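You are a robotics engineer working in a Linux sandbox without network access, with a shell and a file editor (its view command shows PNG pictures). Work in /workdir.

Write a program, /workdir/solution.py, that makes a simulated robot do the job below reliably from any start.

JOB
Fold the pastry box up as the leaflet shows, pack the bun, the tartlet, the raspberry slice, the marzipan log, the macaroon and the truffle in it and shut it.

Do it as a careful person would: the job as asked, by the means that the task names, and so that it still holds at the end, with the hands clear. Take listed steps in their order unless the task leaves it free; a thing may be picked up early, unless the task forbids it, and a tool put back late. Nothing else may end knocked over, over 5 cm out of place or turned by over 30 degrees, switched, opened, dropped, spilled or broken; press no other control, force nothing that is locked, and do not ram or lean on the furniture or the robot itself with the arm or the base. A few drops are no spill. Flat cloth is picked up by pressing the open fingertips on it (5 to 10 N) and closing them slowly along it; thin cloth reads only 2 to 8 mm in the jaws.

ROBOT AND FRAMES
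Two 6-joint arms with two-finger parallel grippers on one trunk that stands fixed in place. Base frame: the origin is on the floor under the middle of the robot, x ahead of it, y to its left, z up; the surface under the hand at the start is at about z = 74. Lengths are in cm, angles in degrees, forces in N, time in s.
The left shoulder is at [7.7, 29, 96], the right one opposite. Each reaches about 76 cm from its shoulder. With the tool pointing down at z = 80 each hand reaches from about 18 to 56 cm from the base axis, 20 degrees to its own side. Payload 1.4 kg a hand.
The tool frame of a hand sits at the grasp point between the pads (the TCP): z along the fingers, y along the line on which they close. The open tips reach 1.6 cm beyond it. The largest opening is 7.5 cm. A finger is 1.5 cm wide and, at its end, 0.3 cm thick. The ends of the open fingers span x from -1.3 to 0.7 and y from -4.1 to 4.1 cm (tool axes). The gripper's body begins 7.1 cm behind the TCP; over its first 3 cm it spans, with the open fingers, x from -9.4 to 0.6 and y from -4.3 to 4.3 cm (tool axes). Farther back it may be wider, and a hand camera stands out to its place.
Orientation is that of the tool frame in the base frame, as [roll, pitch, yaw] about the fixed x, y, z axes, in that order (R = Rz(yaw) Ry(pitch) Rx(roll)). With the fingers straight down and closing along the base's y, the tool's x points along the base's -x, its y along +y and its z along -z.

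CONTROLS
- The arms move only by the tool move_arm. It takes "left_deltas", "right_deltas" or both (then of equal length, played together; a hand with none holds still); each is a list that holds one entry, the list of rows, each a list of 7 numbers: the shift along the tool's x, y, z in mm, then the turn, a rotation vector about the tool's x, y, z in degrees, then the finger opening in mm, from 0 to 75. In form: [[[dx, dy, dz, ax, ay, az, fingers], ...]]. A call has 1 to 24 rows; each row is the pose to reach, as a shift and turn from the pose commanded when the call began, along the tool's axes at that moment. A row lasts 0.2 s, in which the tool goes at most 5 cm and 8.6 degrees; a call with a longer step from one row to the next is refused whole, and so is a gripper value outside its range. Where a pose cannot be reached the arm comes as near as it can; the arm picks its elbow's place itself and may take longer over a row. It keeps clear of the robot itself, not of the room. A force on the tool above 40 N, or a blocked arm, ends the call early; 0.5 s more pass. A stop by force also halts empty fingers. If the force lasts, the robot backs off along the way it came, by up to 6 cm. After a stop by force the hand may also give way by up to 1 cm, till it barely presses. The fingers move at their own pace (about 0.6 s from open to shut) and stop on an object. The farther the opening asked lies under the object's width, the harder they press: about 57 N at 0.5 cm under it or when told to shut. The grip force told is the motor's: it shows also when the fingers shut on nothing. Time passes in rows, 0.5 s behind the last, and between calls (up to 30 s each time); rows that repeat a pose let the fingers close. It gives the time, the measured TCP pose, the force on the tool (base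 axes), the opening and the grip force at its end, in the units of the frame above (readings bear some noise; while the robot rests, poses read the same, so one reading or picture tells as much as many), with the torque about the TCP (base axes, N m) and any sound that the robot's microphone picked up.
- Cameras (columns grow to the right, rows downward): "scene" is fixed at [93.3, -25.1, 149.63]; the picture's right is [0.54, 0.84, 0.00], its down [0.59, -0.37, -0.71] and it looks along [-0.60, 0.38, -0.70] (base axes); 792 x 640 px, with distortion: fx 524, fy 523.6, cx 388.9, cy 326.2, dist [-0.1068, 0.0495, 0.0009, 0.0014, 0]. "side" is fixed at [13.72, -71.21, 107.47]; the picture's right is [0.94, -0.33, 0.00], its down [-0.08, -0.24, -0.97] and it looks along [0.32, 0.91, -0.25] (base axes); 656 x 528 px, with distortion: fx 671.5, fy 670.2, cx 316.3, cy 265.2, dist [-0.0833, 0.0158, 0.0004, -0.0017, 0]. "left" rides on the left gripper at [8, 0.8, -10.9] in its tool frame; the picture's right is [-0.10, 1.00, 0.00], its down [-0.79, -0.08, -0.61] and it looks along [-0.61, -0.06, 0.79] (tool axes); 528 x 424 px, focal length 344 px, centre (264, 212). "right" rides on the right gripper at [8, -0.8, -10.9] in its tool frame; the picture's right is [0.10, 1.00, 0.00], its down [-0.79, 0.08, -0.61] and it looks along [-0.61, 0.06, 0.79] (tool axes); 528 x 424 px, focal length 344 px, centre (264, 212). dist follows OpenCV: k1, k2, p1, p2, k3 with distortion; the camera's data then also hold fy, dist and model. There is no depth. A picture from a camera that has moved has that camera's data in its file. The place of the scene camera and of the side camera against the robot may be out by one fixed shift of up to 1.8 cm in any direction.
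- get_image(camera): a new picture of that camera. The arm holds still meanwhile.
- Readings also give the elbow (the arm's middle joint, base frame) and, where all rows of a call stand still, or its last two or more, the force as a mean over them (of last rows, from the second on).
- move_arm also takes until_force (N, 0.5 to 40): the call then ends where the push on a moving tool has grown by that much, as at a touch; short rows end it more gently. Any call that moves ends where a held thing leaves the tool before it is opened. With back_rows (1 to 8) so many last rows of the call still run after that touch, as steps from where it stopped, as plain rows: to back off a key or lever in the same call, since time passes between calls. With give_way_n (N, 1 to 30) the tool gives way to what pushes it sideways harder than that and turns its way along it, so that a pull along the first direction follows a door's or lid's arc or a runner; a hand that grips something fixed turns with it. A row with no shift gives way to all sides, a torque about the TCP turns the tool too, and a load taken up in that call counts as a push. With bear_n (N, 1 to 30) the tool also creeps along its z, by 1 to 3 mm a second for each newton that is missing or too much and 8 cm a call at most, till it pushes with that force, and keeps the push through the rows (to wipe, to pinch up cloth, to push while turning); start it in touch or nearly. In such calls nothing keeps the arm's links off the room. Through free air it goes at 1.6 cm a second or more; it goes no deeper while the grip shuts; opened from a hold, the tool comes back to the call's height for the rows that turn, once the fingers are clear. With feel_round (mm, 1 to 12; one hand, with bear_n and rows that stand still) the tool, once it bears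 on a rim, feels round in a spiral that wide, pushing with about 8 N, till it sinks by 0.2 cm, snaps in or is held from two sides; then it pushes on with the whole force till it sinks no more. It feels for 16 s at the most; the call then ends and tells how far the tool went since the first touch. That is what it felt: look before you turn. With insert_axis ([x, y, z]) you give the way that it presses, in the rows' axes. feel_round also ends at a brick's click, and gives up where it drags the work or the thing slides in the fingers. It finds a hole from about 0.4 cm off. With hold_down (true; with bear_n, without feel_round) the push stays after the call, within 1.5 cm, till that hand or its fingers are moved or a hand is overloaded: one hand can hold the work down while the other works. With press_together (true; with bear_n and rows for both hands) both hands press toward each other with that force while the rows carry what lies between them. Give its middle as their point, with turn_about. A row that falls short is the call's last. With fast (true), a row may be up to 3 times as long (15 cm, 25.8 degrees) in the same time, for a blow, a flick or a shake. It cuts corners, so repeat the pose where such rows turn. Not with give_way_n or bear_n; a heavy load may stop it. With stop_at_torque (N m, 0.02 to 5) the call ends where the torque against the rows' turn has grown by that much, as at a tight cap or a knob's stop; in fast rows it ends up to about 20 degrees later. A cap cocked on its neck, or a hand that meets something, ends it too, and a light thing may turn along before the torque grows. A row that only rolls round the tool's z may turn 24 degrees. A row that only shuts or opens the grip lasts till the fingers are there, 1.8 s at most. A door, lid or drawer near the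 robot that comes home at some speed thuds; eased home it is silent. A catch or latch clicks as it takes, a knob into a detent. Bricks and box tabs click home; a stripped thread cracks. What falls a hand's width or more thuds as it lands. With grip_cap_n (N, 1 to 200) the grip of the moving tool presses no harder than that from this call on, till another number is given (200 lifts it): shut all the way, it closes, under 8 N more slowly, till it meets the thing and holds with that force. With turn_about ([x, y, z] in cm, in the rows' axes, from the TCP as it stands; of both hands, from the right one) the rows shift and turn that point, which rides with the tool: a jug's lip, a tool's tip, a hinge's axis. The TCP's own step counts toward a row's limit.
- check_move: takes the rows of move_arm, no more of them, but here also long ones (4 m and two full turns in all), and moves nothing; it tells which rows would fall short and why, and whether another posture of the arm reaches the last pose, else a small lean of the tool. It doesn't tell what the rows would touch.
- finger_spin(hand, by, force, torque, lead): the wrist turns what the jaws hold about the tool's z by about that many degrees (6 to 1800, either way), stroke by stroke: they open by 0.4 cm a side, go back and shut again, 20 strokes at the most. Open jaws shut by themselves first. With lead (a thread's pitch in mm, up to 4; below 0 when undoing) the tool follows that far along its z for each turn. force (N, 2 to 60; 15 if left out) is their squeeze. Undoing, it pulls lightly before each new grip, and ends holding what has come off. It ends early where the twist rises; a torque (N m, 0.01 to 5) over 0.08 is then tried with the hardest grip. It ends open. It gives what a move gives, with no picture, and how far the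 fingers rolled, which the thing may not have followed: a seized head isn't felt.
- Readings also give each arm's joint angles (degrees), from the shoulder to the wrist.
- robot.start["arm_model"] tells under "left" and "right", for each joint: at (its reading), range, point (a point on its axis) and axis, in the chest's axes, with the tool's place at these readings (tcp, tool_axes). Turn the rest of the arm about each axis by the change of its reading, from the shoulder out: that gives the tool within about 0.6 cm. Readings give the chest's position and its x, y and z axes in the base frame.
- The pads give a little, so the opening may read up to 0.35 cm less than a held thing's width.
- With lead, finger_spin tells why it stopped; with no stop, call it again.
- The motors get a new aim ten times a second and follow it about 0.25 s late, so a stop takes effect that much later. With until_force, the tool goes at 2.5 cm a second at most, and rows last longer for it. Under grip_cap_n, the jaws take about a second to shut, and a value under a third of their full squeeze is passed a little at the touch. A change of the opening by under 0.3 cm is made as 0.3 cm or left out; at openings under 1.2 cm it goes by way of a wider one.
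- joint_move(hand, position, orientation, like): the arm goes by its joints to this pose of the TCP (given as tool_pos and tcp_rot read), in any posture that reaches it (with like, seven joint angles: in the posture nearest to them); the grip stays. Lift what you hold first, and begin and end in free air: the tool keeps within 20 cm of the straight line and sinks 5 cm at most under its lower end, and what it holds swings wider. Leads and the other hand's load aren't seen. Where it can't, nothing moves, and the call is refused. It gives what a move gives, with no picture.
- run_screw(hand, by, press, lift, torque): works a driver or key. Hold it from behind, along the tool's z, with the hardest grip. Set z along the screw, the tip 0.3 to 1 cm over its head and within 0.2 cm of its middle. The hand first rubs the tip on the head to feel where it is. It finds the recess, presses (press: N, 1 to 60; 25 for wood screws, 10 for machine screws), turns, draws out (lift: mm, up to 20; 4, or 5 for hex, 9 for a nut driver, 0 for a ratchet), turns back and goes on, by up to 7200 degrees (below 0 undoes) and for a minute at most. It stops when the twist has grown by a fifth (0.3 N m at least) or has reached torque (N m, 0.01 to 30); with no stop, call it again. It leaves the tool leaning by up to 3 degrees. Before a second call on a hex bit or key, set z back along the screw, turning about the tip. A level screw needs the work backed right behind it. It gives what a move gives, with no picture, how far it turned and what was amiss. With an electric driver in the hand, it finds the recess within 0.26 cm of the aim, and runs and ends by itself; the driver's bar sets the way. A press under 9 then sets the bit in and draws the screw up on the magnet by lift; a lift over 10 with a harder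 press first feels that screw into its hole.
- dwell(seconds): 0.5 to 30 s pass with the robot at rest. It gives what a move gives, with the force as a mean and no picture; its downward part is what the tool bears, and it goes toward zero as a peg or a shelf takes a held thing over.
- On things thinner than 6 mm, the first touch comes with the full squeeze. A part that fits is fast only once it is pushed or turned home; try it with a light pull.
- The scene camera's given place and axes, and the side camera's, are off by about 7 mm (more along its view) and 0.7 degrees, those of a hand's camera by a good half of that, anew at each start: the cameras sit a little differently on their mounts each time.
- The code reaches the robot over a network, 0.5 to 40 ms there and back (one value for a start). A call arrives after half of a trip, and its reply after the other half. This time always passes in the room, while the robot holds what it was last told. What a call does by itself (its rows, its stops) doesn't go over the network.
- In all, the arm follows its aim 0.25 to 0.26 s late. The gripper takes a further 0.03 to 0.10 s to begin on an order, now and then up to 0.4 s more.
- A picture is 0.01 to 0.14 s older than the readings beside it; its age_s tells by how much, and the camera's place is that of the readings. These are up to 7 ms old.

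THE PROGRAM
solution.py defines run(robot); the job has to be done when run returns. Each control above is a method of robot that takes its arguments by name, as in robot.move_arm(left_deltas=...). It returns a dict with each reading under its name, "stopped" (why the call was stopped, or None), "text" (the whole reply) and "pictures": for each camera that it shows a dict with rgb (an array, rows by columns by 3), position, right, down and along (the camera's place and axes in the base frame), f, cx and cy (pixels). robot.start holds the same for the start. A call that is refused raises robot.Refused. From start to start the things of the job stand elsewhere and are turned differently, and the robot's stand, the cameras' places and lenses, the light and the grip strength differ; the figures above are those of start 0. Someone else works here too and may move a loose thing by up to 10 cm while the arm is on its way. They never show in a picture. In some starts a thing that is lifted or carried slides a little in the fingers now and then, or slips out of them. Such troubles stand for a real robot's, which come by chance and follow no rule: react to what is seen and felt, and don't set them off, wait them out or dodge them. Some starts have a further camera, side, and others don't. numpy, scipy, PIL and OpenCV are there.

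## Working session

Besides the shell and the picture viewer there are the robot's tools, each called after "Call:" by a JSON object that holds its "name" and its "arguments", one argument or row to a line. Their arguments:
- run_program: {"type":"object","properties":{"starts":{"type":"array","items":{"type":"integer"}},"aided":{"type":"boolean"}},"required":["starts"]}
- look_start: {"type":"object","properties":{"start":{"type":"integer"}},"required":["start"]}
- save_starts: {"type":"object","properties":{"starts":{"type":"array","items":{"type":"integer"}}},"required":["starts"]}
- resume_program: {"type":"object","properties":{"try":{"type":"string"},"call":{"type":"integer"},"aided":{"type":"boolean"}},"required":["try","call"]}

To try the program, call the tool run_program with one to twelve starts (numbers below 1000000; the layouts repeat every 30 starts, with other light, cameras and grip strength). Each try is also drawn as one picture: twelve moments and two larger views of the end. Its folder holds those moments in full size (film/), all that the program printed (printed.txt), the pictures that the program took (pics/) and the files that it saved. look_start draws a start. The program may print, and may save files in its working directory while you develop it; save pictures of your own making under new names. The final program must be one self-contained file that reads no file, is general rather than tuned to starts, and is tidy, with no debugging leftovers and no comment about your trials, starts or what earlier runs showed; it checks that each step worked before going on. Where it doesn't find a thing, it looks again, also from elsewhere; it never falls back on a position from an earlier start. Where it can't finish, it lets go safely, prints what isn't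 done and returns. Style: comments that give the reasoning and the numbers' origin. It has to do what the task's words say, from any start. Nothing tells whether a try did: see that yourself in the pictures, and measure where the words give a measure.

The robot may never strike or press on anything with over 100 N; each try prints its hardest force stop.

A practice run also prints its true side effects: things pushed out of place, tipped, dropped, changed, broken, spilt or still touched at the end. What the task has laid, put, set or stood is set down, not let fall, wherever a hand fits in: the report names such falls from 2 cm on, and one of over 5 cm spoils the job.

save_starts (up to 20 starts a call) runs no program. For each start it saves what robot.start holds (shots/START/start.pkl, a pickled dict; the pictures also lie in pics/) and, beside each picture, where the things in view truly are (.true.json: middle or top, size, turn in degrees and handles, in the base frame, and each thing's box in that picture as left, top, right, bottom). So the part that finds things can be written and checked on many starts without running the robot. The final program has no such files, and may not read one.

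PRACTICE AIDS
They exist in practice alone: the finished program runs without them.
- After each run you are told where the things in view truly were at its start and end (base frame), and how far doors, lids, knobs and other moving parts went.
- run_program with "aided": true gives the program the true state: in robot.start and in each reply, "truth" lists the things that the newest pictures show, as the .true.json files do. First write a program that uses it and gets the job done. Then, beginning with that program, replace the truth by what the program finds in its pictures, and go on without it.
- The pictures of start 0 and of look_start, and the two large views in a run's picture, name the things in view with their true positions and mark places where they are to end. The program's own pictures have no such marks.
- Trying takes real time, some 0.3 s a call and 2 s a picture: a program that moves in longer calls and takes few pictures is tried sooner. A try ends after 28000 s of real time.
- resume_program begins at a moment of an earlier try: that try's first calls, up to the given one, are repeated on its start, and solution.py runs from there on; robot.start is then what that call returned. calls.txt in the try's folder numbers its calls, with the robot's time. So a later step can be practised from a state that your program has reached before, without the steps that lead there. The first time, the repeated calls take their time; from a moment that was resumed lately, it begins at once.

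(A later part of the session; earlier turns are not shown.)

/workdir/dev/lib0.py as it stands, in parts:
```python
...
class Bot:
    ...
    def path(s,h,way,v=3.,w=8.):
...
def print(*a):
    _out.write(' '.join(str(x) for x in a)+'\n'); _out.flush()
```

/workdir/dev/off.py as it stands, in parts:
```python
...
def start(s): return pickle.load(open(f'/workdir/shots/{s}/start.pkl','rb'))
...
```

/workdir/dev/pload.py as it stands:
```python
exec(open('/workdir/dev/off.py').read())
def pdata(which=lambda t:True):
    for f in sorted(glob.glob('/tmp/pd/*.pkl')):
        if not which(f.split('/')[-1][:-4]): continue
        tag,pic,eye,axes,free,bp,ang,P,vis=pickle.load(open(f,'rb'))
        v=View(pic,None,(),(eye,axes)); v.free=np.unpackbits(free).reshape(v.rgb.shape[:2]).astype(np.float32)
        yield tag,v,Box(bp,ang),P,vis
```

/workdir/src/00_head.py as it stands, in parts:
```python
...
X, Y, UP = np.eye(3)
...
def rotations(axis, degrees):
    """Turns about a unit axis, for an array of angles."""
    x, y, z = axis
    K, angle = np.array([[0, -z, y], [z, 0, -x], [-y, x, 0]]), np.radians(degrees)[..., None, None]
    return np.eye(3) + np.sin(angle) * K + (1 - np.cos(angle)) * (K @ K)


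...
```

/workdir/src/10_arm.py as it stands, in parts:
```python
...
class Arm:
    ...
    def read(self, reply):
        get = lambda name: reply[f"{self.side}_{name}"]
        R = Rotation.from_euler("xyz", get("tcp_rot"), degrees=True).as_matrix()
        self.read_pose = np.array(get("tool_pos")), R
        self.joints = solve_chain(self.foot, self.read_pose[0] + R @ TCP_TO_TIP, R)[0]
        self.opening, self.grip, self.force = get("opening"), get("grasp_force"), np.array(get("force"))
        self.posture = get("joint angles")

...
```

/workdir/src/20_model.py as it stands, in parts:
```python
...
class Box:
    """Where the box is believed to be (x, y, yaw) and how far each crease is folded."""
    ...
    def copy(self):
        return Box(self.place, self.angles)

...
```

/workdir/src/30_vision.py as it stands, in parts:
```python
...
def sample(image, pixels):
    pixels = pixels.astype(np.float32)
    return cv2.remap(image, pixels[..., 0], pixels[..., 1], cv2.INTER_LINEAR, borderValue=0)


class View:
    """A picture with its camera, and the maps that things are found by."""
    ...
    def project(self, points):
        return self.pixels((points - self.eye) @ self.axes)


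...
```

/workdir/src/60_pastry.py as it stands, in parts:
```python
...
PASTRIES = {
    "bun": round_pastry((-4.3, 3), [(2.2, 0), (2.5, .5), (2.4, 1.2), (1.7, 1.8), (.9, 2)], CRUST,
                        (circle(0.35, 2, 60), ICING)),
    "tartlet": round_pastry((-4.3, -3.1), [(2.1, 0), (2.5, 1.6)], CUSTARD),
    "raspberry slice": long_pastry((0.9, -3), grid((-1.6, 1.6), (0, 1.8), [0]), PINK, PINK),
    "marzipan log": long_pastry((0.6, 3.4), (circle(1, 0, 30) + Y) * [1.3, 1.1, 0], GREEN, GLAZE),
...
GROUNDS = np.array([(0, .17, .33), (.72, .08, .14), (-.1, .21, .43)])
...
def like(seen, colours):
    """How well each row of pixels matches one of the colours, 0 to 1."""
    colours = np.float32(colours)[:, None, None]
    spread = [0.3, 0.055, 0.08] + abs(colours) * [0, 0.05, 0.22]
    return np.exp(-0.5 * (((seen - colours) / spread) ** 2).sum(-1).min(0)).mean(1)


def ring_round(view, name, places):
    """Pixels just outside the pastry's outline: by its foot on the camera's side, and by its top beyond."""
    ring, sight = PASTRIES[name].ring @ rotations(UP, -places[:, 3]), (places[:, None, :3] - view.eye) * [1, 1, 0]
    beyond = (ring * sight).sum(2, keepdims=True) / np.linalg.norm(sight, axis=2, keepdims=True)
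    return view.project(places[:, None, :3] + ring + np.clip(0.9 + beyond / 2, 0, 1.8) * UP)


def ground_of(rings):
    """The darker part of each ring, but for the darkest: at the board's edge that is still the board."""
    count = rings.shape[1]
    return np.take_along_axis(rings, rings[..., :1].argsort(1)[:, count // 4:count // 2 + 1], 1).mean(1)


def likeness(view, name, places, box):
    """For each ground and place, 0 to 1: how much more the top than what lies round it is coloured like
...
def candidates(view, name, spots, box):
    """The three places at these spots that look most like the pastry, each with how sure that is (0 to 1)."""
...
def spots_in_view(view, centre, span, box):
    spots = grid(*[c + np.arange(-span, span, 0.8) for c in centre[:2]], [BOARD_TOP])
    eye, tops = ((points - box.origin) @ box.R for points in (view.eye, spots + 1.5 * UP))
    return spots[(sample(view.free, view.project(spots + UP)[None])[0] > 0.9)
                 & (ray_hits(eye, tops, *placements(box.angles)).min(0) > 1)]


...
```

View /workdir/runs/088_start1021/film.png

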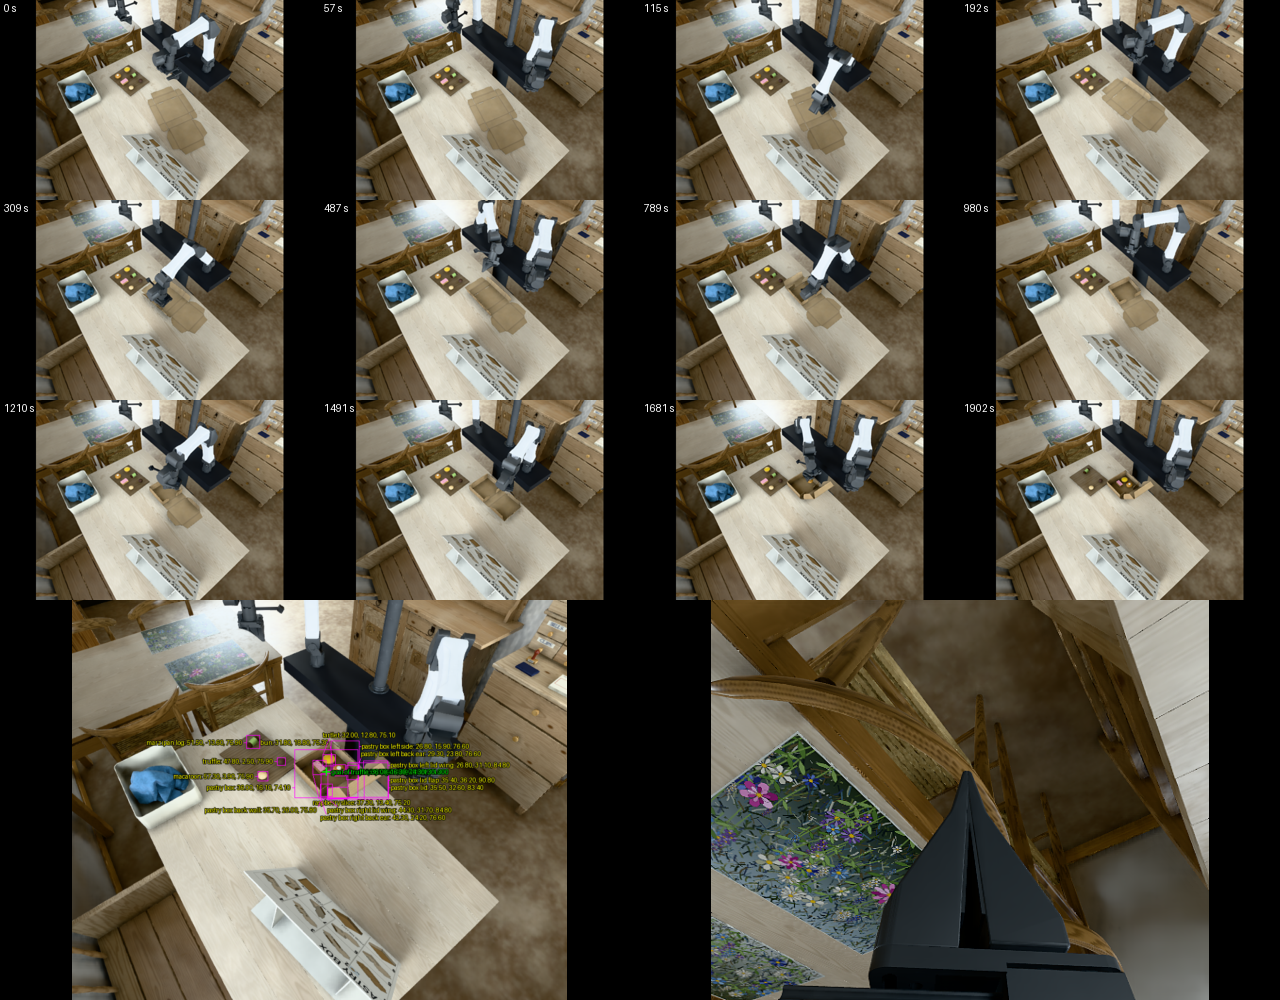

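```bash
cd /workdir; python - <<'E'
import cv2,numpy as np
def row(s,ns): return np.hstack([cv2.imread(f'runs/088_start{s}/pics/{n}_right.png') for n in ns])
im=np.vstack([row(1021,(770,773,787)),row(1021,(797,800,803)),row(1046,(848,851,857))])
cv2.imwrite('/tmp/m.png',im)
E
cat runs/088_start1021/pics/800_right.json | head -c 900; echo; cat dev/t28.py | head -40
```

```text
{"position": [51.29, -7.4, 108.05], "right": [0.9934, 0.1064, 0.043], "down": [0.0829, -0.9244, 0.3724], "along": [0.0794, -0.3664, -0.9271], "f": 344.1, "cx": 264.0, "cy": 212.0, "age_s": 0.101}
# pastry finder: true scores against false scores over the data set
exec(open('/workdir/dev/pload.py').read())
import time
from multiprocessing import Pool
if len(sys.argv)>1: exec(open(sys.argv[1]).read())
def one(tag0):
  out=[]
  for tag,v,b,P,vis in pdata(lambda t:t==tag0):
    scene=tag.endswith('s')
    mid=np.array([45,-8.]) if scene else (v.eye+v.axes[:,2]*(75-v.eye[2])/v.axes[2,2])[:2]
    if not scene and not tag.endswith('r'): mid=np.mean([P[n][:2] for n in vis],0)
    sp=spots_in_view(v,mid,36 if scene else 20,b); C=[c for n in PASTRIES for c in candidates(v,n,sp,b)]
    for n in PASTRIES:
        if n not in P: continue
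        d=lambda p:np.linalg.norm((p-P[n])[:2])
        if n in vis and abs(P[n][:2]-mid).max()<19:
            s,p=max([(s,p) for s,m,p in C if m==n and d(p)<2]+[(0,None)],key=lambda x:x[0])
            rival=max([s2 for s2,m,q in C if m!=n and d(q)<2.8]+[0])
            out.append(('T',n,tag,s,rival,d(p) if s else 0,abs(wrap(2*(p[3]-P[n][3]))/2) if s and n in LONG else 0))
        for s,m,p in C:
            if m==n and d(p)>3 and not any(m2!=n and s2>s and np.linalg.norm((q-p)[:2])<3.5 for s2,m2,q in C):
                near=[m for m in P if np.linalg.norm((P[m]-p)[:2])<2.8]
                out.append(('F',n,tag,s,near[0][:4] if near else 'box' if b.holds(p[:3]) else '%d,%d'%tuple(p[:2])))
  return out
t0=time.time()
with Pool(2) as p: O=sum(p.map(one,[f.split('/')[-1][:-4] for f in sorted(glob.glob('/tmp/pd/*.pkl'))]),[])
pickle.dump(O,open('/tmp/t28.pkl','wb'))
for n in PASTRIES:
    for sc in (False,True):
        t=sorted((o[3],o[2]) for o in O if o[:2]==('T',n) and o[2].endswith('s')==sc); f=sorted(((o[3],o[2],o[4]) for o in O if o[:2]==('F',n) and o[2].endswith('s')==sc),reverse=True)
        print(n[:5],'scene' if sc else 'hand ',len(t),'med %.2f'%np.median([x[0] for x in t]),'low',' '.join('%.2f/%s'%x for x in t[:5]),'| false',' '.join('%.2f/%s/%s'%x for x in f[:4]))
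    e=sorted(((o[5],o[6],o[2]) for o in O if o[:2]==('T',n) and not o[2].endswith('s')),reverse=True); print('      err med %.2f'%np.median([x[0] for x in e]),' '.join('%.1f/%s'%(x[0],x[2]) for x in e[:3]),'yaw',sorted(((round(x[1]),x[2]) for x in e),reverse=True)[:4] if n in LONG else '','beaten',[o[2] for o in O if o[:2]==('T',n) and o[4]>o[3]])
print(time.time()-t0)
```

View /tmp/m.png

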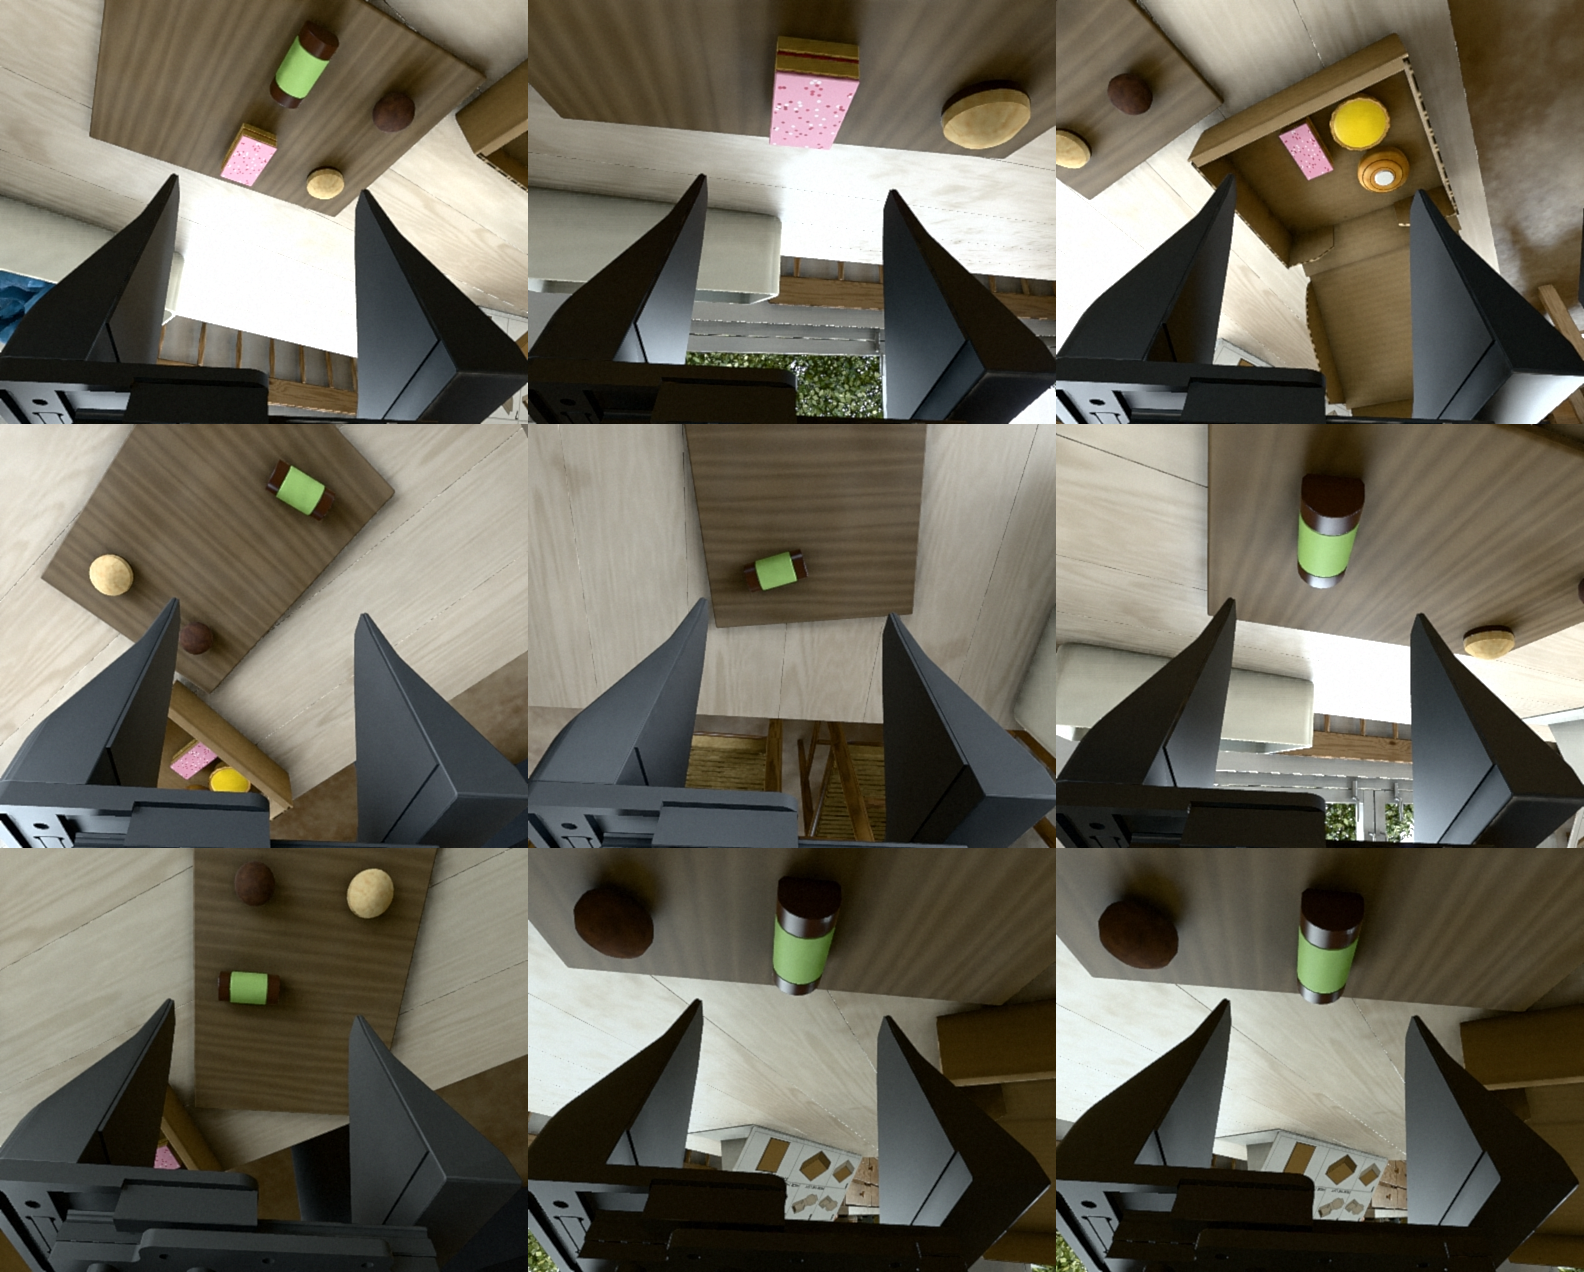

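```bash
cd /workdir; cat > dev/t50.py <<'E'
import sys,glob,json
exec(''.join(open(f).read() for f in sorted(glob.glob('/workdir/src/*.py'))))
def load(p):
    d=json.load(open(p+'.json')); d['rgb']=cv2.imread(p+'.png')[...,::-1].copy()
    v=View(d); m=np.ones(v.free.shape,np.float32); m[326:]=0
    cv2.fillConvexPoly(m,np.int32([(185,160),(180,330),(0,330)]),0); cv2.fillConvexPoly(m,np.int32([(350,175),(350,330),(528,330)]),0); v.free=m
    return v
if __name__=='__main__':
  box=Box((36,16,0))
  for s,n,c in((1021,803,(51.5,-13.6)),(1021,809,(51.5,-13.6)),(1046,851,(47,-3.1)),(1046,857,(47,-3.1)),(1046,863,(47,-3.1))):
    v=load(f'runs/088_start{s}/pics/{n}_right'); name='marzipan log'
    print(s,n,v.eye,v.axes[:,2].round(2))
    sp=spots_in_view(v,np.array(c),5,box)
    places=np.concatenate([np.c_[sp,np.full(len(sp),y)] for y in range(0,180,6)]); sc=likeness(v,name,places,box); g,k=np.unravel_index(sc.argmax(),sc.shape)
    print('  best',sc.max().round(2),g,places[k].round(1),[(round(a,2),b[:4],p.round(1).tolist()) for nm in PASTRIES for a,b,p in candidates(v,nm,sp,box)])
    pl=places[k][None]; ring=sample(v.colours,ring_round(v,name,pl)); print('  ground',ground_of(ring).round(2))
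    for p,col in PASTRIES[name].patches:
        sk=sample(v.colours,v.project(pl[:,None,:3]+p@rotations(UP,-pl[:,3])))-((ground_of(ring)-GROUNDS[0])*[1,.4,.4])[:,None]
        print('  ',like(sk,col).round(2),sk[0].reshape(4,4,3).mean(1).round(2).tolist())
E
python dev/t50.py; cat > solution.py <<'E'
def run(robot):
    print({k: v for k, v in robot.start.items() if k.startswith("right_") and k[6:9] in ("too", "for", "ope", "gra", "tcp")})
E
```

```text
1021 803 [ 39.45 -18.99  86.92] [ 0.83  0.4  -0.38]
  best 0.32 0 [ 52.1 -13.   74.8  48. ] [(np.float64(0.1), 'marz', [52.1, -13.4, 74.8, 224.2]), (np.float64(0.15), 'truf', [49.9, -13.7, 74.0, 0.0])]
  ground [[4.7  0.09 0.14]]
   [0.69] [[0.37, -0.03, 0.23], [0.55, -0.16, 0.47], [0.58, -0.16, 0.47], [0.53, -0.13, 0.41]]
   [0.35] [[-0.34, 0.22, 0.31], [0.05, 0.07, 0.24], [0.52, -0.09, 0.36], [0.31, -0.0, 0.23]]
1021 809 [ 39.42 -19.1   86.77] [ 0.83  0.4  -0.37]
  best 0.34 0 [ 52.1 -13.   74.8  48. ] [(np.float64(0.14), 'marz', [52.5, -14.1, 74.8, 72.8]), (np.float64(0.02), 'maca', [50.6, -17.2, 74.8, 0.0]), (np.float64(0.18), 'truf', [49.9, -13.8, 74.0, 0.0])]
  ground [[4.59 0.09 0.16]]
   [0.68] [[0.4, -0.03, 0.2], [0.54, -0.16, 0.46], [0.56, -0.16, 0.45], [0.52, -0.11, 0.39]]
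   [0.37] [[-0.33, 0.22, 0.27], [0.1, 0.06, 0.23], [0.52, -0.09, 0.35], [0.33, 0.0, 0.22]]
1046 851 [ 41.76 -14.96  86.95] [ 0.4   0.82 -0.42]
  best 0.29 0 [46.8 -4.9 74.8 78. ] [(np.float64(0.12), 'marz', [46.6, -3.7, 74.8, 163.8])]
  ground [[4.38 0.08 0.22]]
   [0.52] [[0.29, 0.06, 0.25], [0.55, -0.1, 0.37], [0.61, -0.16, 0.46], [0.55, -0.16, 0.48]]
   [0.38] [[-0.31, 0.18, 0.19], [-0.08, 0.1, 0.18], [0.59, -0.06, 0.28], [0.25, 0.09, 0.14]]
1046 857 [ 41.65 -15.17  86.68] [ 0.39  0.82 -0.43]
  best 0.29 0 [ 46.8  -4.1  74.8 150. ] [(np.float64(0.1), 'marz', [46.8, -3.9, 74.8, 164.3]), (np.float64(0.0), 'maca', [42.1, -4.7, 74.8, 0.0]), (np.float64(0.1), 'truf', [45.1, -6.6, 74.8, 0.0])]
  ground [[4.5  0.1  0.18]]
   [0.38] [[0.21, -0.02, 0.28], [0.72, -0.16, 0.39], [0.39, -0.19, 0.53], [0.05, 0.1, 0.25]]
   [0.52] [[0.29, 0.05, 0.15], [0.26, 0.06, 0.16], [0.12, 0.1, 0.26], [0.12, 0.11, 0.26]]
1046 863 [ 41.79 -15.14  86.79] [ 0.39  0.82 -0.42]
  best 0.32 0 [ 46.8  -4.1  74.8 126. ] [(np.float64(0.09), 'marz', [47.2, -4.1, 74.8, 131.2]), (np.float64(0.0), 'maca', [42.3, -4.4, 74.8, 0.0]), (np.float64(0.04), 'truf', [44.7, -5.9, 74.8, 0.0])]
  ground [[4.47 0.08 0.23]]
   [0.44] [[0.52, -0.08, 0.32], [0.69, -0.16, 0.39], [0.35, -0.19, 0.56], [0.0, 0.11, 0.21]]
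   [0.57] [[0.2, 0.06, 0.14], [0.16, 0.06, 0.16], [0.24, 0.1, 0.21], [0.25, 0.1, 0.22]]
```

Call:
{"name": "resume_program", "arguments": {
  "try": "088_start1021",
  "call": 716
}}

```text
start 1021: the program ran to its end; ended at 1753 s after 0 calls; force stops 1, the hardest at 40 N; side effects: gift slice is still touched; picture: runs/089_start1021/film.png
truly, at the start (base frame, cm): pastry box middle [43.3, 36.1, 74.1], turned -12.0 degrees; bun middle [59.8, -12.9, 75.8], turned -172.0 degrees; pastry box inside top [43.3, 36.3, 74.3], turned -12.0 degrees; tartlet middle [50.3, -14.3, 75.6], turned -172.0 degrees; raspberry slice middle [58.5, -4.5, 75.7], turned -172.0 degrees; marzipan log middle [49.1, -5.9, 75.9], turned -172.0 degrees; macaroon middle [57.3, 3.9, 75.9], turned -172.0 degrees; truffle middle [47.8, 2.5, 75.9], turned -172.0 degrees; pastry box left front ear middle [29.8, 28.0, 74.1], turned to -0.0 degrees (shut 90.0, open 0.0); pastry box wall top middle [40.5, 23.1, 74.1], turned to -0.0 degrees (shut 90.0, open 0.0); pastry box front wall middle [41.1, 25.8, 74.1], turned to -0.0 degrees (shut 90.0, open 0.0); pastry box inner wall middle [40.0, 20.5, 74.1], turned to -0.0 degrees (shut 90.0, open 0.0); pastry box left side middle [32.0, 38.5, 74.1], turned to 0.0 degrees (shut 90.0, open 0.0); pastry box right front ear middle [52.4, 23.2, 74.1], turned to -0.0 degrees (shut 90.0, open 0.0); pastry box right side middle [54.6, 33.7, 74.1], turned to 0.0 degrees (shut 90.0, open 0.0); pastry box left back ear middle [34.2, 48.8, 74.1], turned to 0.0 degrees (shut 90.0, open 0.0)
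truly, at the end (base frame, cm): pastry box middle [36.0, 16.1, 74.1], turned 2.0 degrees; bun middle [31.8, 18.8, 75.3], turned -99.0 degrees; pastry box inside top [36.0, 16.3, 74.3], turned 2.0 degrees; tartlet middle [32.0, 12.8, 75.1], turned -99.0 degrees; raspberry slice middle [58.6, -4.7, 75.7], turned -170.0 degrees; marzipan log middle [49.1, -5.9, 75.9], turned -172.0 degrees; macaroon middle [57.3, 3.9, 75.9], turned -172.0 degrees; truffle middle [47.8, 2.5, 75.9], turned -172.0 degrees; pastry board middle [53.8, -5.2, 74.4], turned -172.0 degrees; pastry box lid flap middle [35.4, 36.1, 90.8], turned to 80.2 degrees (shut 90.0, open 0.0); pastry box left lid wing middle [26.8, 31.1, 84.8], turned to 90.2 degrees (shut 90.0, open 0.0); pastry box right front ear middle [42.5, 8.5, 76.6], turned to 89.6 degrees (shut 90.0, open 0.0); pastry box lid middle [35.5, 32.6, 83.4], turned to 7.2 degrees (shut 90.0, open 0.0); pastry box right side middle [45.2, 16.4, 76.6], turned to 88.7 degrees (shut 90.0, open 0.0); pastry box front wall middle [36.2, 8.0, 76.6], turned to 89.5 degrees (shut 90.0, open 0.0); pastry box wall top middle [36.2, 8.3, 79.0], turned to 81.0 degrees (shut 90.0, open 0.0)
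truly, parts that move: pastry box left front ear turns from 90 (shut) to 0 (open) degrees: -0 at the start, -3.4 to 148.3 on the way, 89.6 at the end; pastry box wall top turns from 90 (shut) to 0 (open) degrees: -0 at the start, -0.2 to 108.1 on the way, 81 at the end; pastry box front wall turns from 90 (shut) to 0 (open) degrees: -0 at the start, -1.6 to 90.8 on the way, 89.5 at the end; pastry box inner wall turns from 90 (shut) to 0 (open) degrees: -0 at the start, -3.2 to 109.1 on the way, 98.1 at the end; pastry box left side turns from 90 (shut) to 0 (open) degrees: 0 at the start, 0 to 136.9 on the way, 89.6 at the end; pastry box right front ear turns from 90 (shut) to 0 (open) degrees: -0 at the start, -8.9 to 149.5 on the way, 89.6 at the end; pastry box right side turns from 90 (shut) to 0 (open) degrees: 0 at the start, 0 to 138.8 on the way, 88.7 at the end; pastry box left back ear turns from 90 (shut) to 0 (open) degrees: 0 at the start, -3.6 to 152 on the way, 90 at the end
{'right_tool_pos': [57.73, -4.47, 76.91], 'right_tcp_rot': [179.3, 34.6, -169.4], 'right_force': [3.0, 2.2, 0.0], 'right_opening': 2.89, 'right_grasp_force': 2.2}
```

Call:
{"name": "resume_program", "arguments": {
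  "try": "088_start1021",
  "call": 720
}}

```text
start 1021: the program ran to its end; ended at 1762 s after 0 calls; force stops 0; side effects: gift slice is still touched; picture: runs/090_start1021/film.png
truly, at the start (base frame, cm): pastry box middle [43.3, 36.1, 74.1], turned -12.0 degrees; bun middle [59.8, -12.9, 75.8], turned -172.0 degrees; pastry box inside top [43.3, 36.3, 74.3], turned -12.0 degrees; tartlet middle [50.3, -14.3, 75.6], turned -172.0 degrees; raspberry slice middle [58.5, -4.5, 75.7], turned -172.0 degrees; marzipan log middle [49.1, -5.9, 75.9], turned -172.0 degrees; macaroon middle [57.3, 3.9, 75.9], turned -172.0 degrees; truffle middle [47.8, 2.5, 75.9], turned -172.0 degrees; pastry box left front ear middle [29.8, 28.0, 74.1], turned to -0.0 degrees (shut 90.0, open 0.0); pastry box wall top middle [40.5, 23.1, 74.1], turned to -0.0 degrees (shut 90.0, open 0.0); pastry box front wall middle [41.1, 25.8, 74.1], turned to -0.0 degrees (shut 90.0, open 0.0); pastry box inner wall middle [40.0, 20.5, 74.1], turned to -0.0 degrees (shut 90.0, open 0.0); pastry box left side middle [32.0, 38.5, 74.1], turned to 0.0 degrees (shut 90.0, open 0.0); pastry box right front ear middle [52.4, 23.2, 74.1], turned to -0.0 degrees (shut 90.0, open 0.0); pastry box right side middle [54.6, 33.7, 74.1], turned to 0.0 degrees (shut 90.0, open 0.0); pastry box left back ear middle [34.2, 48.8, 74.1], turned to 0.0 degrees (shut 90.0, open 0.0)
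truly, at the end (base frame, cm): pastry box middle [36.0, 16.1, 74.1], turned 2.0 degrees; bun middle [31.8, 18.8, 75.3], turned -99.0 degrees; pastry box inside top [36.0, 16.3, 74.3], turned 2.0 degrees; tartlet middle [32.0, 12.8, 75.1], turned -99.0 degrees; raspberry slice middle [37.0, 13.1, 80.8], turned -88.0 degrees; marzipan log middle [49.1, -5.9, 75.9], turned -172.0 degrees; macaroon middle [57.3, 3.9, 75.9], turned -172.0 degrees; truffle middle [47.8, 2.5, 75.9], turned -172.0 degrees; pastry box wall top middle [36.2, 8.3, 79.0], turned to 81.0 degrees (shut 90.0, open 0.0); pastry box inner wall middle [36.2, 8.7, 76.7], turned to 98.1 degrees (shut 90.0, open 0.0); pastry box front wall middle [36.2, 8.0, 76.6], turned to 89.5 degrees (shut 90.0, open 0.0); pastry box right side middle [45.2, 16.4, 76.6], turned to 88.7 degrees (shut 90.0, open 0.0); pastry box left side middle [26.8, 15.9, 76.6], turned to 89.6 degrees (shut 90.0, open 0.0); pastry box right back ear middle [42.3, 24.2, 76.6], turned to 90.0 degrees (shut 90.0, open 0.0); pastry box left back ear middle [29.3, 23.8, 76.6], turned to 90.0 degrees (shut 90.0, open 0.0); pastry box back wall middle [35.7, 26.0, 75.8], turned to 43.6 degrees (shut 90.0, open 0.0)
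truly, parts that move: pastry box left front ear turns from 90 (shut) to 0 (open) degrees: -0 at the start, -0 to -0 on the way, -0 at the end; pastry box wall top turns from 90 (shut) to 0 (open) degrees: -0 at the start, -0 to 81 on the way, 81 at the end; pastry box front wall turns from 90 (shut) to 0 (open) degrees: -0 at the start, -0 to 89.5 on the way, 89.5 at the end; pastry box inner wall turns from 90 (shut) to 0 (open) degrees: -0 at the start, -0 to 98.1 on the way, 98.1 at the end; pastry box left side turns from 90 (shut) to 0 (open) degrees: 0 at the start, 0 to 89.6 on the way, 89.6 at the end; pastry box right front ear turns from 90 (shut) to 0 (open) degrees: -0 at the start, -0 to -0 on the way, -0 at the end; pastry box right side turns from 90 (shut) to 0 (open) degrees: 0 at the start, 0 to 88.7 on the way, 88.7 at the end; pastry box left back ear turns from 90 (shut) to 0 (open) degrees: 0 at the start, 0 to 90 on the way, 90 at the end
{'right_tool_pos': [36.93, 12.63, 82.31], 'right_tcp_rot': [180.0, 34.8, -87.2], 'right_force': [2.0, 3.2, -0.9], 'right_opening': 2.57, 'right_grasp_force': 6.6}
```

Call:
{"name": "resume_program", "arguments": {
  "try": "088_start1021",
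  "call": 721
}}

```text
start 1021: the program ran to its end; ended at 1764 s after 0 calls; force stops 0; side effects: gift slice is still touched; picture: runs/091_start1021/film.png
truly, at the start (base frame, cm): pastry box middle [43.3, 36.1, 74.1], turned -12.0 degrees; bun middle [59.8, -12.9, 75.8], turned -172.0 degrees; pastry box inside top [43.3, 36.3, 74.3], turned -12.0 degrees; tartlet middle [50.3, -14.3, 75.6], turned -172.0 degrees; raspberry slice middle [58.5, -4.5, 75.7], turned -172.0 degrees; marzipan log middle [49.1, -5.9, 75.9], turned -172.0 degrees; macaroon middle [57.3, 3.9, 75.9], turned -172.0 degrees; truffle middle [47.8, 2.5, 75.9], turned -172.0 degrees; pastry box left front ear middle [29.8, 28.0, 74.1], turned to -0.0 degrees (shut 90.0, open 0.0); pastry box wall top middle [40.5, 23.1, 74.1], turned to -0.0 degrees (shut 90.0, open 0.0); pastry box front wall middle [41.1, 25.8, 74.1], turned to -0.0 degrees (shut 90.0, open 0.0); pastry box inner wall middle [40.0, 20.5, 74.1], turned to -0.0 degrees (shut 90.0, open 0.0); pastry box left side middle [32.0, 38.5, 74.1], turned to 0.0 degrees (shut 90.0, open 0.0); pastry box right front ear middle [52.4, 23.2, 74.1], turned to -0.0 degrees (shut 90.0, open 0.0); pastry box right side middle [54.6, 33.7, 74.1], turned to 0.0 degrees (shut 90.0, open 0.0); pastry box left back ear middle [34.2, 48.8, 74.1], turned to 0.0 degrees (shut 90.0, open 0.0)
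truly, at the end (base frame, cm): pastry box middle [36.0, 16.1, 74.1], turned 2.0 degrees; bun middle [31.8, 18.8, 75.3], turned -99.0 degrees; pastry box inside top [36.0, 16.3, 74.3], turned 2.0 degrees; tartlet middle [32.0, 12.8, 75.1], turned -99.0 degrees; raspberry slice middle [37.2, 13.2, 75.2], turned -88.0 degrees; marzipan log middle [49.1, -5.9, 75.9], turned -172.0 degrees; macaroon middle [57.3, 3.9, 75.9], turned -172.0 degrees; truffle middle [47.8, 2.5, 75.9], turned -172.0 degrees; pastry box inner wall middle [36.2, 8.7, 76.7], turned to 98.1 degrees (shut 90.0, open 0.0); pastry box front wall middle [36.2, 8.0, 76.6], turned to 89.5 degrees (shut 90.0, open 0.0); pastry box wall top middle [36.2, 8.3, 79.0], turned to 81.0 degrees (shut 90.0, open 0.0); pastry box right side middle [45.2, 16.4, 76.6], turned to 88.7 degrees (shut 90.0, open 0.0); pastry box left side middle [26.8, 15.9, 76.6], turned to 89.6 degrees (shut 90.0, open 0.0); pastry box right back ear middle [42.3, 24.2, 76.6], turned to 90.0 degrees (shut 90.0, open 0.0); pastry box back wall middle [35.7, 26.0, 75.8], turned to 43.6 degrees (shut 90.0, open 0.0); pastry box left back ear middle [29.3, 23.8, 76.6], turned to 90.0 degrees (shut 90.0, open 0.0)
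truly, parts that move: pastry box left front ear turns from 90 (shut) to 0 (open) degrees: -0 at the start, -0 to -0 on the way, -0 at the end; pastry box wall top turns from 90 (shut) to 0 (open) degrees: -0 at the start, -0 to 81 on the way, 81 at the end; pastry box front wall turns from 90 (shut) to 0 (open) degrees: -0 at the start, -0 to 89.5 on the way, 89.5 at the end; pastry box inner wall turns from 90 (shut) to 0 (open) degrees: -0 at the start, -0 to 98.1 on the way, 98.1 at the end; pastry box left side turns from 90 (shut) to 0 (open) degrees: 0 at the start, 0 to 89.6 on the way, 89.6 at the end; pastry box right front ear turns from 90 (shut) to 0 (open) degrees: -0 at the start, -0 to -0 on the way, -0 at the end; pastry box right side turns from 90 (shut) to 0 (open) degrees: 0 at the start, 0 to 88.7 on the way, 88.7 at the end; pastry box left back ear turns from 90 (shut) to 0 (open) degrees: 0 at the start, 0 to 90 on the way, 90 at the end
{'right_tool_pos': [37.06, 12.84, 76.59], 'right_tcp_rot': [-179.7, 35.1, -87.1], 'right_force': [-2.6, -1.7, 1.2], 'right_opening': 2.57, 'right_grasp_force': 6.5}
```

Call:
{"name": "resume_program", "arguments": {
  "try": "088_start1021",
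  "call": 722
}}

```text
start 1021: the program ran to its end; ended at 1766 s after 0 calls; force stops 0; side effects: none; picture: runs/092_start1021/film.png
truly, at the start (base frame, cm): pastry box middle [43.3, 36.1, 74.1], turned -12.0 degrees; bun middle [59.8, -12.9, 75.8], turned -172.0 degrees; pastry box inside top [43.3, 36.3, 74.3], turned -12.0 degrees; tartlet middle [50.3, -14.3, 75.6], turned -172.0 degrees; raspberry slice middle [58.5, -4.5, 75.7], turned -172.0 degrees; marzipan log middle [49.1, -5.9, 75.9], turned -172.0 degrees; macaroon middle [57.3, 3.9, 75.9], turned -172.0 degrees; truffle middle [47.8, 2.5, 75.9], turned -172.0 degrees; pastry box left front ear middle [29.8, 28.0, 74.1], turned to -0.0 degrees (shut 90.0, open 0.0); pastry box wall top middle [40.5, 23.1, 74.1], turned to -0.0 degrees (shut 90.0, open 0.0); pastry box front wall middle [41.1, 25.8, 74.1], turned to -0.0 degrees (shut 90.0, open 0.0); pastry box inner wall middle [40.0, 20.5, 74.1], turned to -0.0 degrees (shut 90.0, open 0.0); pastry box left side middle [32.0, 38.5, 74.1], turned to 0.0 degrees (shut 90.0, open 0.0); pastry box right front ear middle [52.4, 23.2, 74.1], turned to -0.0 degrees (shut 90.0, open 0.0); pastry box right side middle [54.6, 33.7, 74.1], turned to 0.0 degrees (shut 90.0, open 0.0); pastry box left back ear middle [34.2, 48.8, 74.1], turned to 0.0 degrees (shut 90.0, open 0.0)
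truly, at the end (base frame, cm): pastry box middle [36.0, 16.1, 74.1], turned 2.0 degrees; bun middle [31.8, 18.8, 75.3], turned -99.0 degrees; pastry box inside top [36.0, 16.3, 74.3], turned 2.0 degrees; tartlet middle [32.0, 12.8, 75.1], turned -99.0 degrees; raspberry slice middle [37.2, 13.3, 75.2], turned -88.0 degrees; marzipan log middle [49.1, -5.9, 75.9], turned -172.0 degrees; macaroon middle [57.3, 3.9, 75.9], turned -172.0 degrees; truffle middle [47.8, 2.5, 75.9], turned -172.0 degrees; pastry box inner wall middle [36.2, 8.7, 76.7], turned to 98.1 degrees (shut 90.0, open 0.0); pastry box front wall middle [36.2, 8.0, 76.6], turned to 89.5 degrees (shut 90.0, open 0.0); pastry box wall top middle [36.2, 8.3, 79.0], turned to 81.0 degrees (shut 90.0, open 0.0); pastry box right side middle [45.2, 16.4, 76.6], turned to 88.7 degrees (shut 90.0, open 0.0); pastry box left side middle [26.8, 15.9, 76.6], turned to 89.6 degrees (shut 90.0, open 0.0); pastry box right back ear middle [42.3, 24.2, 76.6], turned to 90.0 degrees (shut 90.0, open 0.0); pastry box back wall middle [35.7, 26.0, 75.8], turned to 43.6 degrees (shut 90.0, open 0.0); pastry box left back ear middle [29.3, 23.8, 76.6], turned to 90.0 degrees (shut 90.0, open 0.0)
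truly, parts that move: pastry box left front ear turns from 90 (shut) to 0 (open) degrees: -0 at the start, -0 to -0 on the way, -0 at the end; pastry box wall top turns from 90 (shut) to 0 (open) degrees: -0 at the start, -0 to 81 on the way, 81 at the end; pastry box front wall turns from 90 (shut) to 0 (open) degrees: -0 at the start, -0 to 89.5 on the way, 89.5 at the end; pastry box inner wall turns from 90 (shut) to 0 (open) degrees: -0 at the start, -0 to 98.1 on the way, 98.1 at the end; pastry box left side turns from 90 (shut) to 0 (open) degrees: 0 at the start, 0 to 89.6 on the way, 89.6 at the end; pastry box right front ear turns from 90 (shut) to 0 (open) degrees: -0 at the start, -0 to -0 on the way, -0 at the end; pastry box right side turns from 90 (shut) to 0 (open) degrees: 0 at the start, 0 to 88.7 on the way, 88.7 at the end; pastry box left back ear turns from 90 (shut) to 0 (open) degrees: 0 at the start, 0 to 90 on the way, 90 at the end
{'right_tool_pos': [37.02, 12.93, 76.54], 'right_tcp_rot': [-179.5, 35.2, -87.0], 'right_force': [0.1, 0.5, 0.5], 'right_opening': 3.71, 'right_grasp_force': 0.0}
```

```bash
cd /workdir; cat dev/wrap.py | head -70; python - <<'E'
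import pickle
L=pickle.load(open('/workdir/runs/082_start58/log.pkl','rb')) if __import__('os').path.exists('/workdir/runs/082_start58/log.pkl') else None
import glob; print(glob.glob('/workdir/runs/08[12]*/log.pkl'))
L=pickle.load(open(glob.glob('/workdir/runs/081*/log.pkl')[0],'rb'))
e=L[-60]; print([str(x)[:500] for x in e[:4]])
E
```

```text
# ================= dev only =================
import zlib, pickle, base64, time, traceback
np.set_printoptions(precision=2, suppress=True, linewidth=200)
_out=open('out.txt','w')
def say(*a):
    _out.write(' '.join(str(x) for x in a)+'\n'); _out.flush()
SHORT={'front wall':'F','wall top':'T','inner wall':'I','back wall':'B','lid':'L','lid flap':'LF','right side':'rS','left side':'lS','right front ear':'rFE','left front ear':'lFE','right back ear':'rBE','left back ear':'lBE','right lid wing':'rW','left lid wing':'lW'}
class Logged:
    def __init__(s,robot,n0=0):
        s.r=robot; s.start=robot.start; s.Refused=robot.Refused; s.n=n0; s.log=[]; s.T={}; s.shown={}; s.job=None; s.marks={}; s.offset=np.zeros(3); s.verbose=True; s.sides=['left']; s.see(robot.start)
    def see(s,rep):
        t=rep.get('truth') or []
        for x in (t if isinstance(t,list) else t['things']): s.T[x['name']]=x
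    def __getattr__(s,name):
        def call(**k):
            rep=getattr(s.r,name)(**k); s.n+=1; s.see(rep); j=s.job
            st=None if j is None or getattr(j,'box',None) is None else dict(place=j.box.place.copy(),angles=dict(j.box.angles),cal=[j.left.calibration.copy(),j.right.calibration.copy()],arms=[{k:getattr(a,k) for k in('calibration','aim','aim_opening','sure')} for a in(j.left,j.right)])
            s.log.append((s.n,name,k,dict(rep),st,dict(s.T)))
            if name=='move_arm': s.sides=[h for h in('left','right') if h+'_deltas' in k]
            if name not in('get_image','check_move'):
                odd=[l for l in rep['text'].split('\n') if l and not l.startswith(('t:','left_','right_','chest','left joints allow','right joints allow','stops so far'))]
                if odd: say('   NOTE',s.n,' | '.join(odd)[:170])
                if s.verbose and j is not None and getattr(j,'box',None) is not None:
                    pass
                    for h in getattr(s,'sides',['left']):
                        arm=getattr(j,h); arm.read(rep); s.line(arm,rep)
            return rep
        return call
    def box(s):
        t=s.T['pastry box']; b=Box(np.r_[t['centre'][:2],t['yaw']]+s.offset)
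        for n in NAMES[1:]: b.angles[n]=s.T.get('pastry box '+n,{}).get('now',0.)
        return b
    def line(s,arm,rep):
        b=s.box() if 'pastry box' in s.T else s.job.box; tip,R=arm.pose(); p=(tip-b.origin)@b.R; ch=[]
        if 'pastry box' in s.T:
            for n in NAMES[1:]:
                if abs(b.angles[n]-s.shown.get(n,0))>.7: ch.append(f'{SHORT[n]}={b.angles[n]:.{int(n in("wall top","inner wall") and b.angles[n]>65)}f}'); s.shown[n]=b.angles[n]
            t=s.T['pastry box']; pl=np.r_[b.place,t['tilt']]
            if np.abs(pl-s.shown.get('pl',0)).max()>.25: ch.append('@%.1f,%.1f,%.1f t%.0f'%tuple(pl)); s.shown['pl']=pl
        z=b.R.T@R[:,2]; f=b.R.T@np.array(rep.get(arm.side+'_mean force',arm.force))
        say(f"{s.n} {arm.side[0]} {p[0]:.1f},{p[1]:.1f},{p[2]:.2f} z{np.degrees(np.arcsin(z[0])):.0f},{np.degrees(np.arcsin(z[1])):.0f} o{arm.opening:.2f} g{arm.grip:.0f} f{f[0]:.0f},{f[1]:.0f},{f[2]:.0f}",*ch)
    def mark(s,name):
        j=s.job; say('== MARK',name,s.n)
        s.marks[name]=(s.n,pickle.dumps(dict(T=s.T,offset=s.offset,arms=[{k:getattr(a,k) for k in('calibration','aim','aim_opening','sure')} for a in(j.left,j.right)],box=(j.box.place,j.box.angles),extra=dict(mount=j.mount,ground=zlib.compress(pickle.dumps(j.ground.__dict__)),pastries=getattr(j,'pastries',None) and {k:tuple(v) for k,v in j.pastries.items()}))))
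def run(robot):
    r=Logged(robot,RESUME[0] if RESUME else 0); job=(Job if 'Job' in globals() else Body)(r); r.job=job
    if RESUME:
        d=pickle.loads(base64.b64decode(RESUME[1])); r.T={**d['T'],**r.T}; r.offset=d.get('offset',np.zeros(3))
        for a,x in zip((job.left,job.right),d['arms']): a.__dict__.update(x)
        job.box=Box(*d['box']); job.mount=d['extra']['mount']; job.ground=Ground.__new__(Ground); job.ground.__dict__.update(pickle.loads(zlib.decompress(d['extra']['ground'])))
        r.marks['resumed']=(RESUME[0],base64.b64decode(RESUME[1]))
    try: main(job)
    except GiveUp as e: say('!! GiveUp',e)
    except Exception: say('!!'+traceback.format_exc()[-900:])
    finally: say('END',r.n,r.log[-1][3].get('t') if r.log else 0); pickle.dump(r.log,open('log.pkl','wb')); pickle.dump(r.marks,open('marks.pkl','wb'))
['/workdir/runs/082_start77/log.pkl', '/workdir/runs/082_start70/log.pkl', '/workdir/runs/081_start41/log.pkl', '/workdir/runs/082_start65/log.pkl', '/workdir/runs/082_start75/log.pkl', '/workdir/runs/081_start54/log.pkl', '/workdir/runs/081_start44/log.pkl', '/workdir/runs/081_start42/log.pkl', '/workdir/runs/082_start76/log.pkl', '/workdir/runs/081_start33/log.pkl', '/workdir/runs/081_start56/log.pkl', '/workdir/runs/082_start61/log.pkl', '/workdir/runs/082_start62/log.pkl', '/workdir/runs/081_start39/log.pkl', '/workdir/runs/082_start67/log.pkl', '/workdir/runs/082_start79/log.pkl', '/workdir/runs/081_start38/log.pkl', '/workdir/runs/081_start40/log.pkl', '/workdir/runs/081_start48/log.pkl', '/workdir/runs/082_start64/log.pkl', '/workdir/runs/081_start53/log.pkl', '/workdir/runs/082_start66/log.pkl', '/workdir/runs/082_start60/log.pkl', '/workdir/runs/081_start43/log.pkl']
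['729', 'get_image', "{'camera': 'right'}", "{'stopped': None, 'text': 'taken', 'taken': '', 'truth': [{'name': 'pastry box', 'centre': [35.9, 16.5, 74.1], 'size': [18.3, 16.3, 0.3], 'yaw': 1.0, 'tilt': 0, 'foot_top_z': [74.0, 74.3]}, {'name': 'bun', 'centre': [31.7, 19.2, 75.3], 'size': [5.0, 5.0, 2.0], 'yaw': -79.0, 'tilt': 0, 'foot_top_z': [74.3, 76.3]}, {'name': 'pastry box inside', 'top': [35.9, 16.6, 74.3], 'size': [15.6, 12.6], 'yaw': 1.0}, {'name': 'tartlet', 'centre': [31.9, 13.6, 75.1], 'size': [5.0, 5.0, 1.6], 'yaw': 172.0, 'til"]
```

Call:
{"name": "resume_program", "arguments": {
  "try": "088_start1021",
  "call": 725
}}

```text
start 1021: the program ran to its end; ended at 1774 s after 0 calls; force stops 0; side effects: none; picture: runs/093_start1021/film.png
truly, at the start (base frame, cm): pastry box middle [43.3, 36.1, 74.1], turned -12.0 degrees; bun middle [59.8, -12.9, 75.8], turned -172.0 degrees; pastry box inside top [43.3, 36.3, 74.3], turned -12.0 degrees; tartlet middle [50.3, -14.3, 75.6], turned -172.0 degrees; raspberry slice middle [58.5, -4.5, 75.7], turned -172.0 degrees; marzipan log middle [49.1, -5.9, 75.9], turned -172.0 degrees; macaroon middle [57.3, 3.9, 75.9], turned -172.0 degrees; truffle middle [47.8, 2.5, 75.9], turned -172.0 degrees; pastry box left front ear middle [29.8, 28.0, 74.1], turned to -0.0 degrees (shut 90.0, open 0.0); pastry box wall top middle [40.5, 23.1, 74.1], turned to -0.0 degrees (shut 90.0, open 0.0); pastry box front wall middle [41.1, 25.8, 74.1], turned to -0.0 degrees (shut 90.0, open 0.0); pastry box inner wall middle [40.0, 20.5, 74.1], turned to -0.0 degrees (shut 90.0, open 0.0); pastry box left side middle [32.0, 38.5, 74.1], turned to 0.0 degrees (shut 90.0, open 0.0); pastry box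 right front ear middle [52.4, 23.2, 74.1], turned to -0.0 degrees (shut 90.0, open 0.0); pastry box right side middle [54.6, 33.7, 74.1], turned to 0.0 degrees (shut 90.0, open 0.0); pastry box left back ear middle [34.2, 48.8, 74.1], turned to 0.0 degrees (shut 90.0, open 0.0)
truly, at the end (base frame, cm): pastry box middle [36.0, 16.1, 74.1], turned 2.0 degrees; bun middle [31.8, 18.8, 75.3], turned -99.0 degrees; pastry box inside top [36.0, 16.3, 74.3], turned 2.0 degrees; tartlet middle [32.0, 12.8, 75.1], turned -99.0 degrees; raspberry slice middle [37.1, 13.2, 75.2], turned -89.0 degrees; marzipan log middle [49.1, -5.9, 75.9], turned -172.0 degrees; macaroon middle [57.3, 3.9, 75.9], turned -172.0 degrees; truffle middle [47.8, 2.5, 75.9], turned -172.0 degrees; pastry box wall top middle [36.2, 8.3, 79.0], turned to 81.0 degrees (shut 90.0, open 0.0); pastry box lid flap middle [35.4, 36.2, 90.8], turned to 80.2 degrees (shut 90.0, open 0.0); pastry box inner wall middle [36.2, 8.7, 76.7], turned to 98.1 degrees (shut 90.0, open 0.0); pastry box front wall middle [36.2, 8.0, 76.6], turned to 89.5 degrees (shut 90.0, open 0.0); pastry box left lid wing middle [26.8, 31.1, 84.8], turned to 90.2 degrees (shut 90.0, open 0.0); pastry box left side middle [26.8, 15.9, 76.6], turned to 89.6 degrees (shut 90.0, open 0.0); pastry box lid middle [35.5, 32.6, 83.4], turned to 7.2 degrees (shut 90.0, open 0.0); pastry box right side middle [45.2, 16.4, 76.6], turned to 88.7 degrees (shut 90.0, open 0.0)
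truly, parts that move: pastry box left front ear turns from 90 (shut) to 0 (open) degrees: -0 at the start, -0 to -0 on the way, -0 at the end; pastry box wall top turns from 90 (shut) to 0 (open) degrees: -0 at the start, -0 to 81 on the way, 81 at the end; pastry box front wall turns from 90 (shut) to 0 (open) degrees: -0 at the start, -0 to 89.5 on the way, 89.5 at the end; pastry box inner wall turns from 90 (shut) to 0 (open) degrees: -0 at the start, -0 to 98.1 on the way, 98.1 at the end; pastry box left side turns from 90 (shut) to 0 (open) degrees: 0 at the start, 0 to 89.6 on the way, 89.6 at the end; pastry box right front ear turns from 90 (shut) to 0 (open) degrees: -0 at the start, -0 to -0 on the way, -0 at the end; pastry box right side turns from 90 (shut) to 0 (open) degrees: 0 at the start, 0 to 88.7 on the way, 88.7 at the end; pastry box left back ear turns from 90 (shut) to 0 (open) degrees: 0 at the start, 0 to 90 on the way, 90 at the end
{'right_tool_pos': [32.23, 6.77, 93.22], 'right_tcp_rot': [179.2, 5.9, -119.8], 'right_force': [-9.2, -10.8, -4.2], 'right_opening': 7.49, 'right_grasp_force': 0.2}
```

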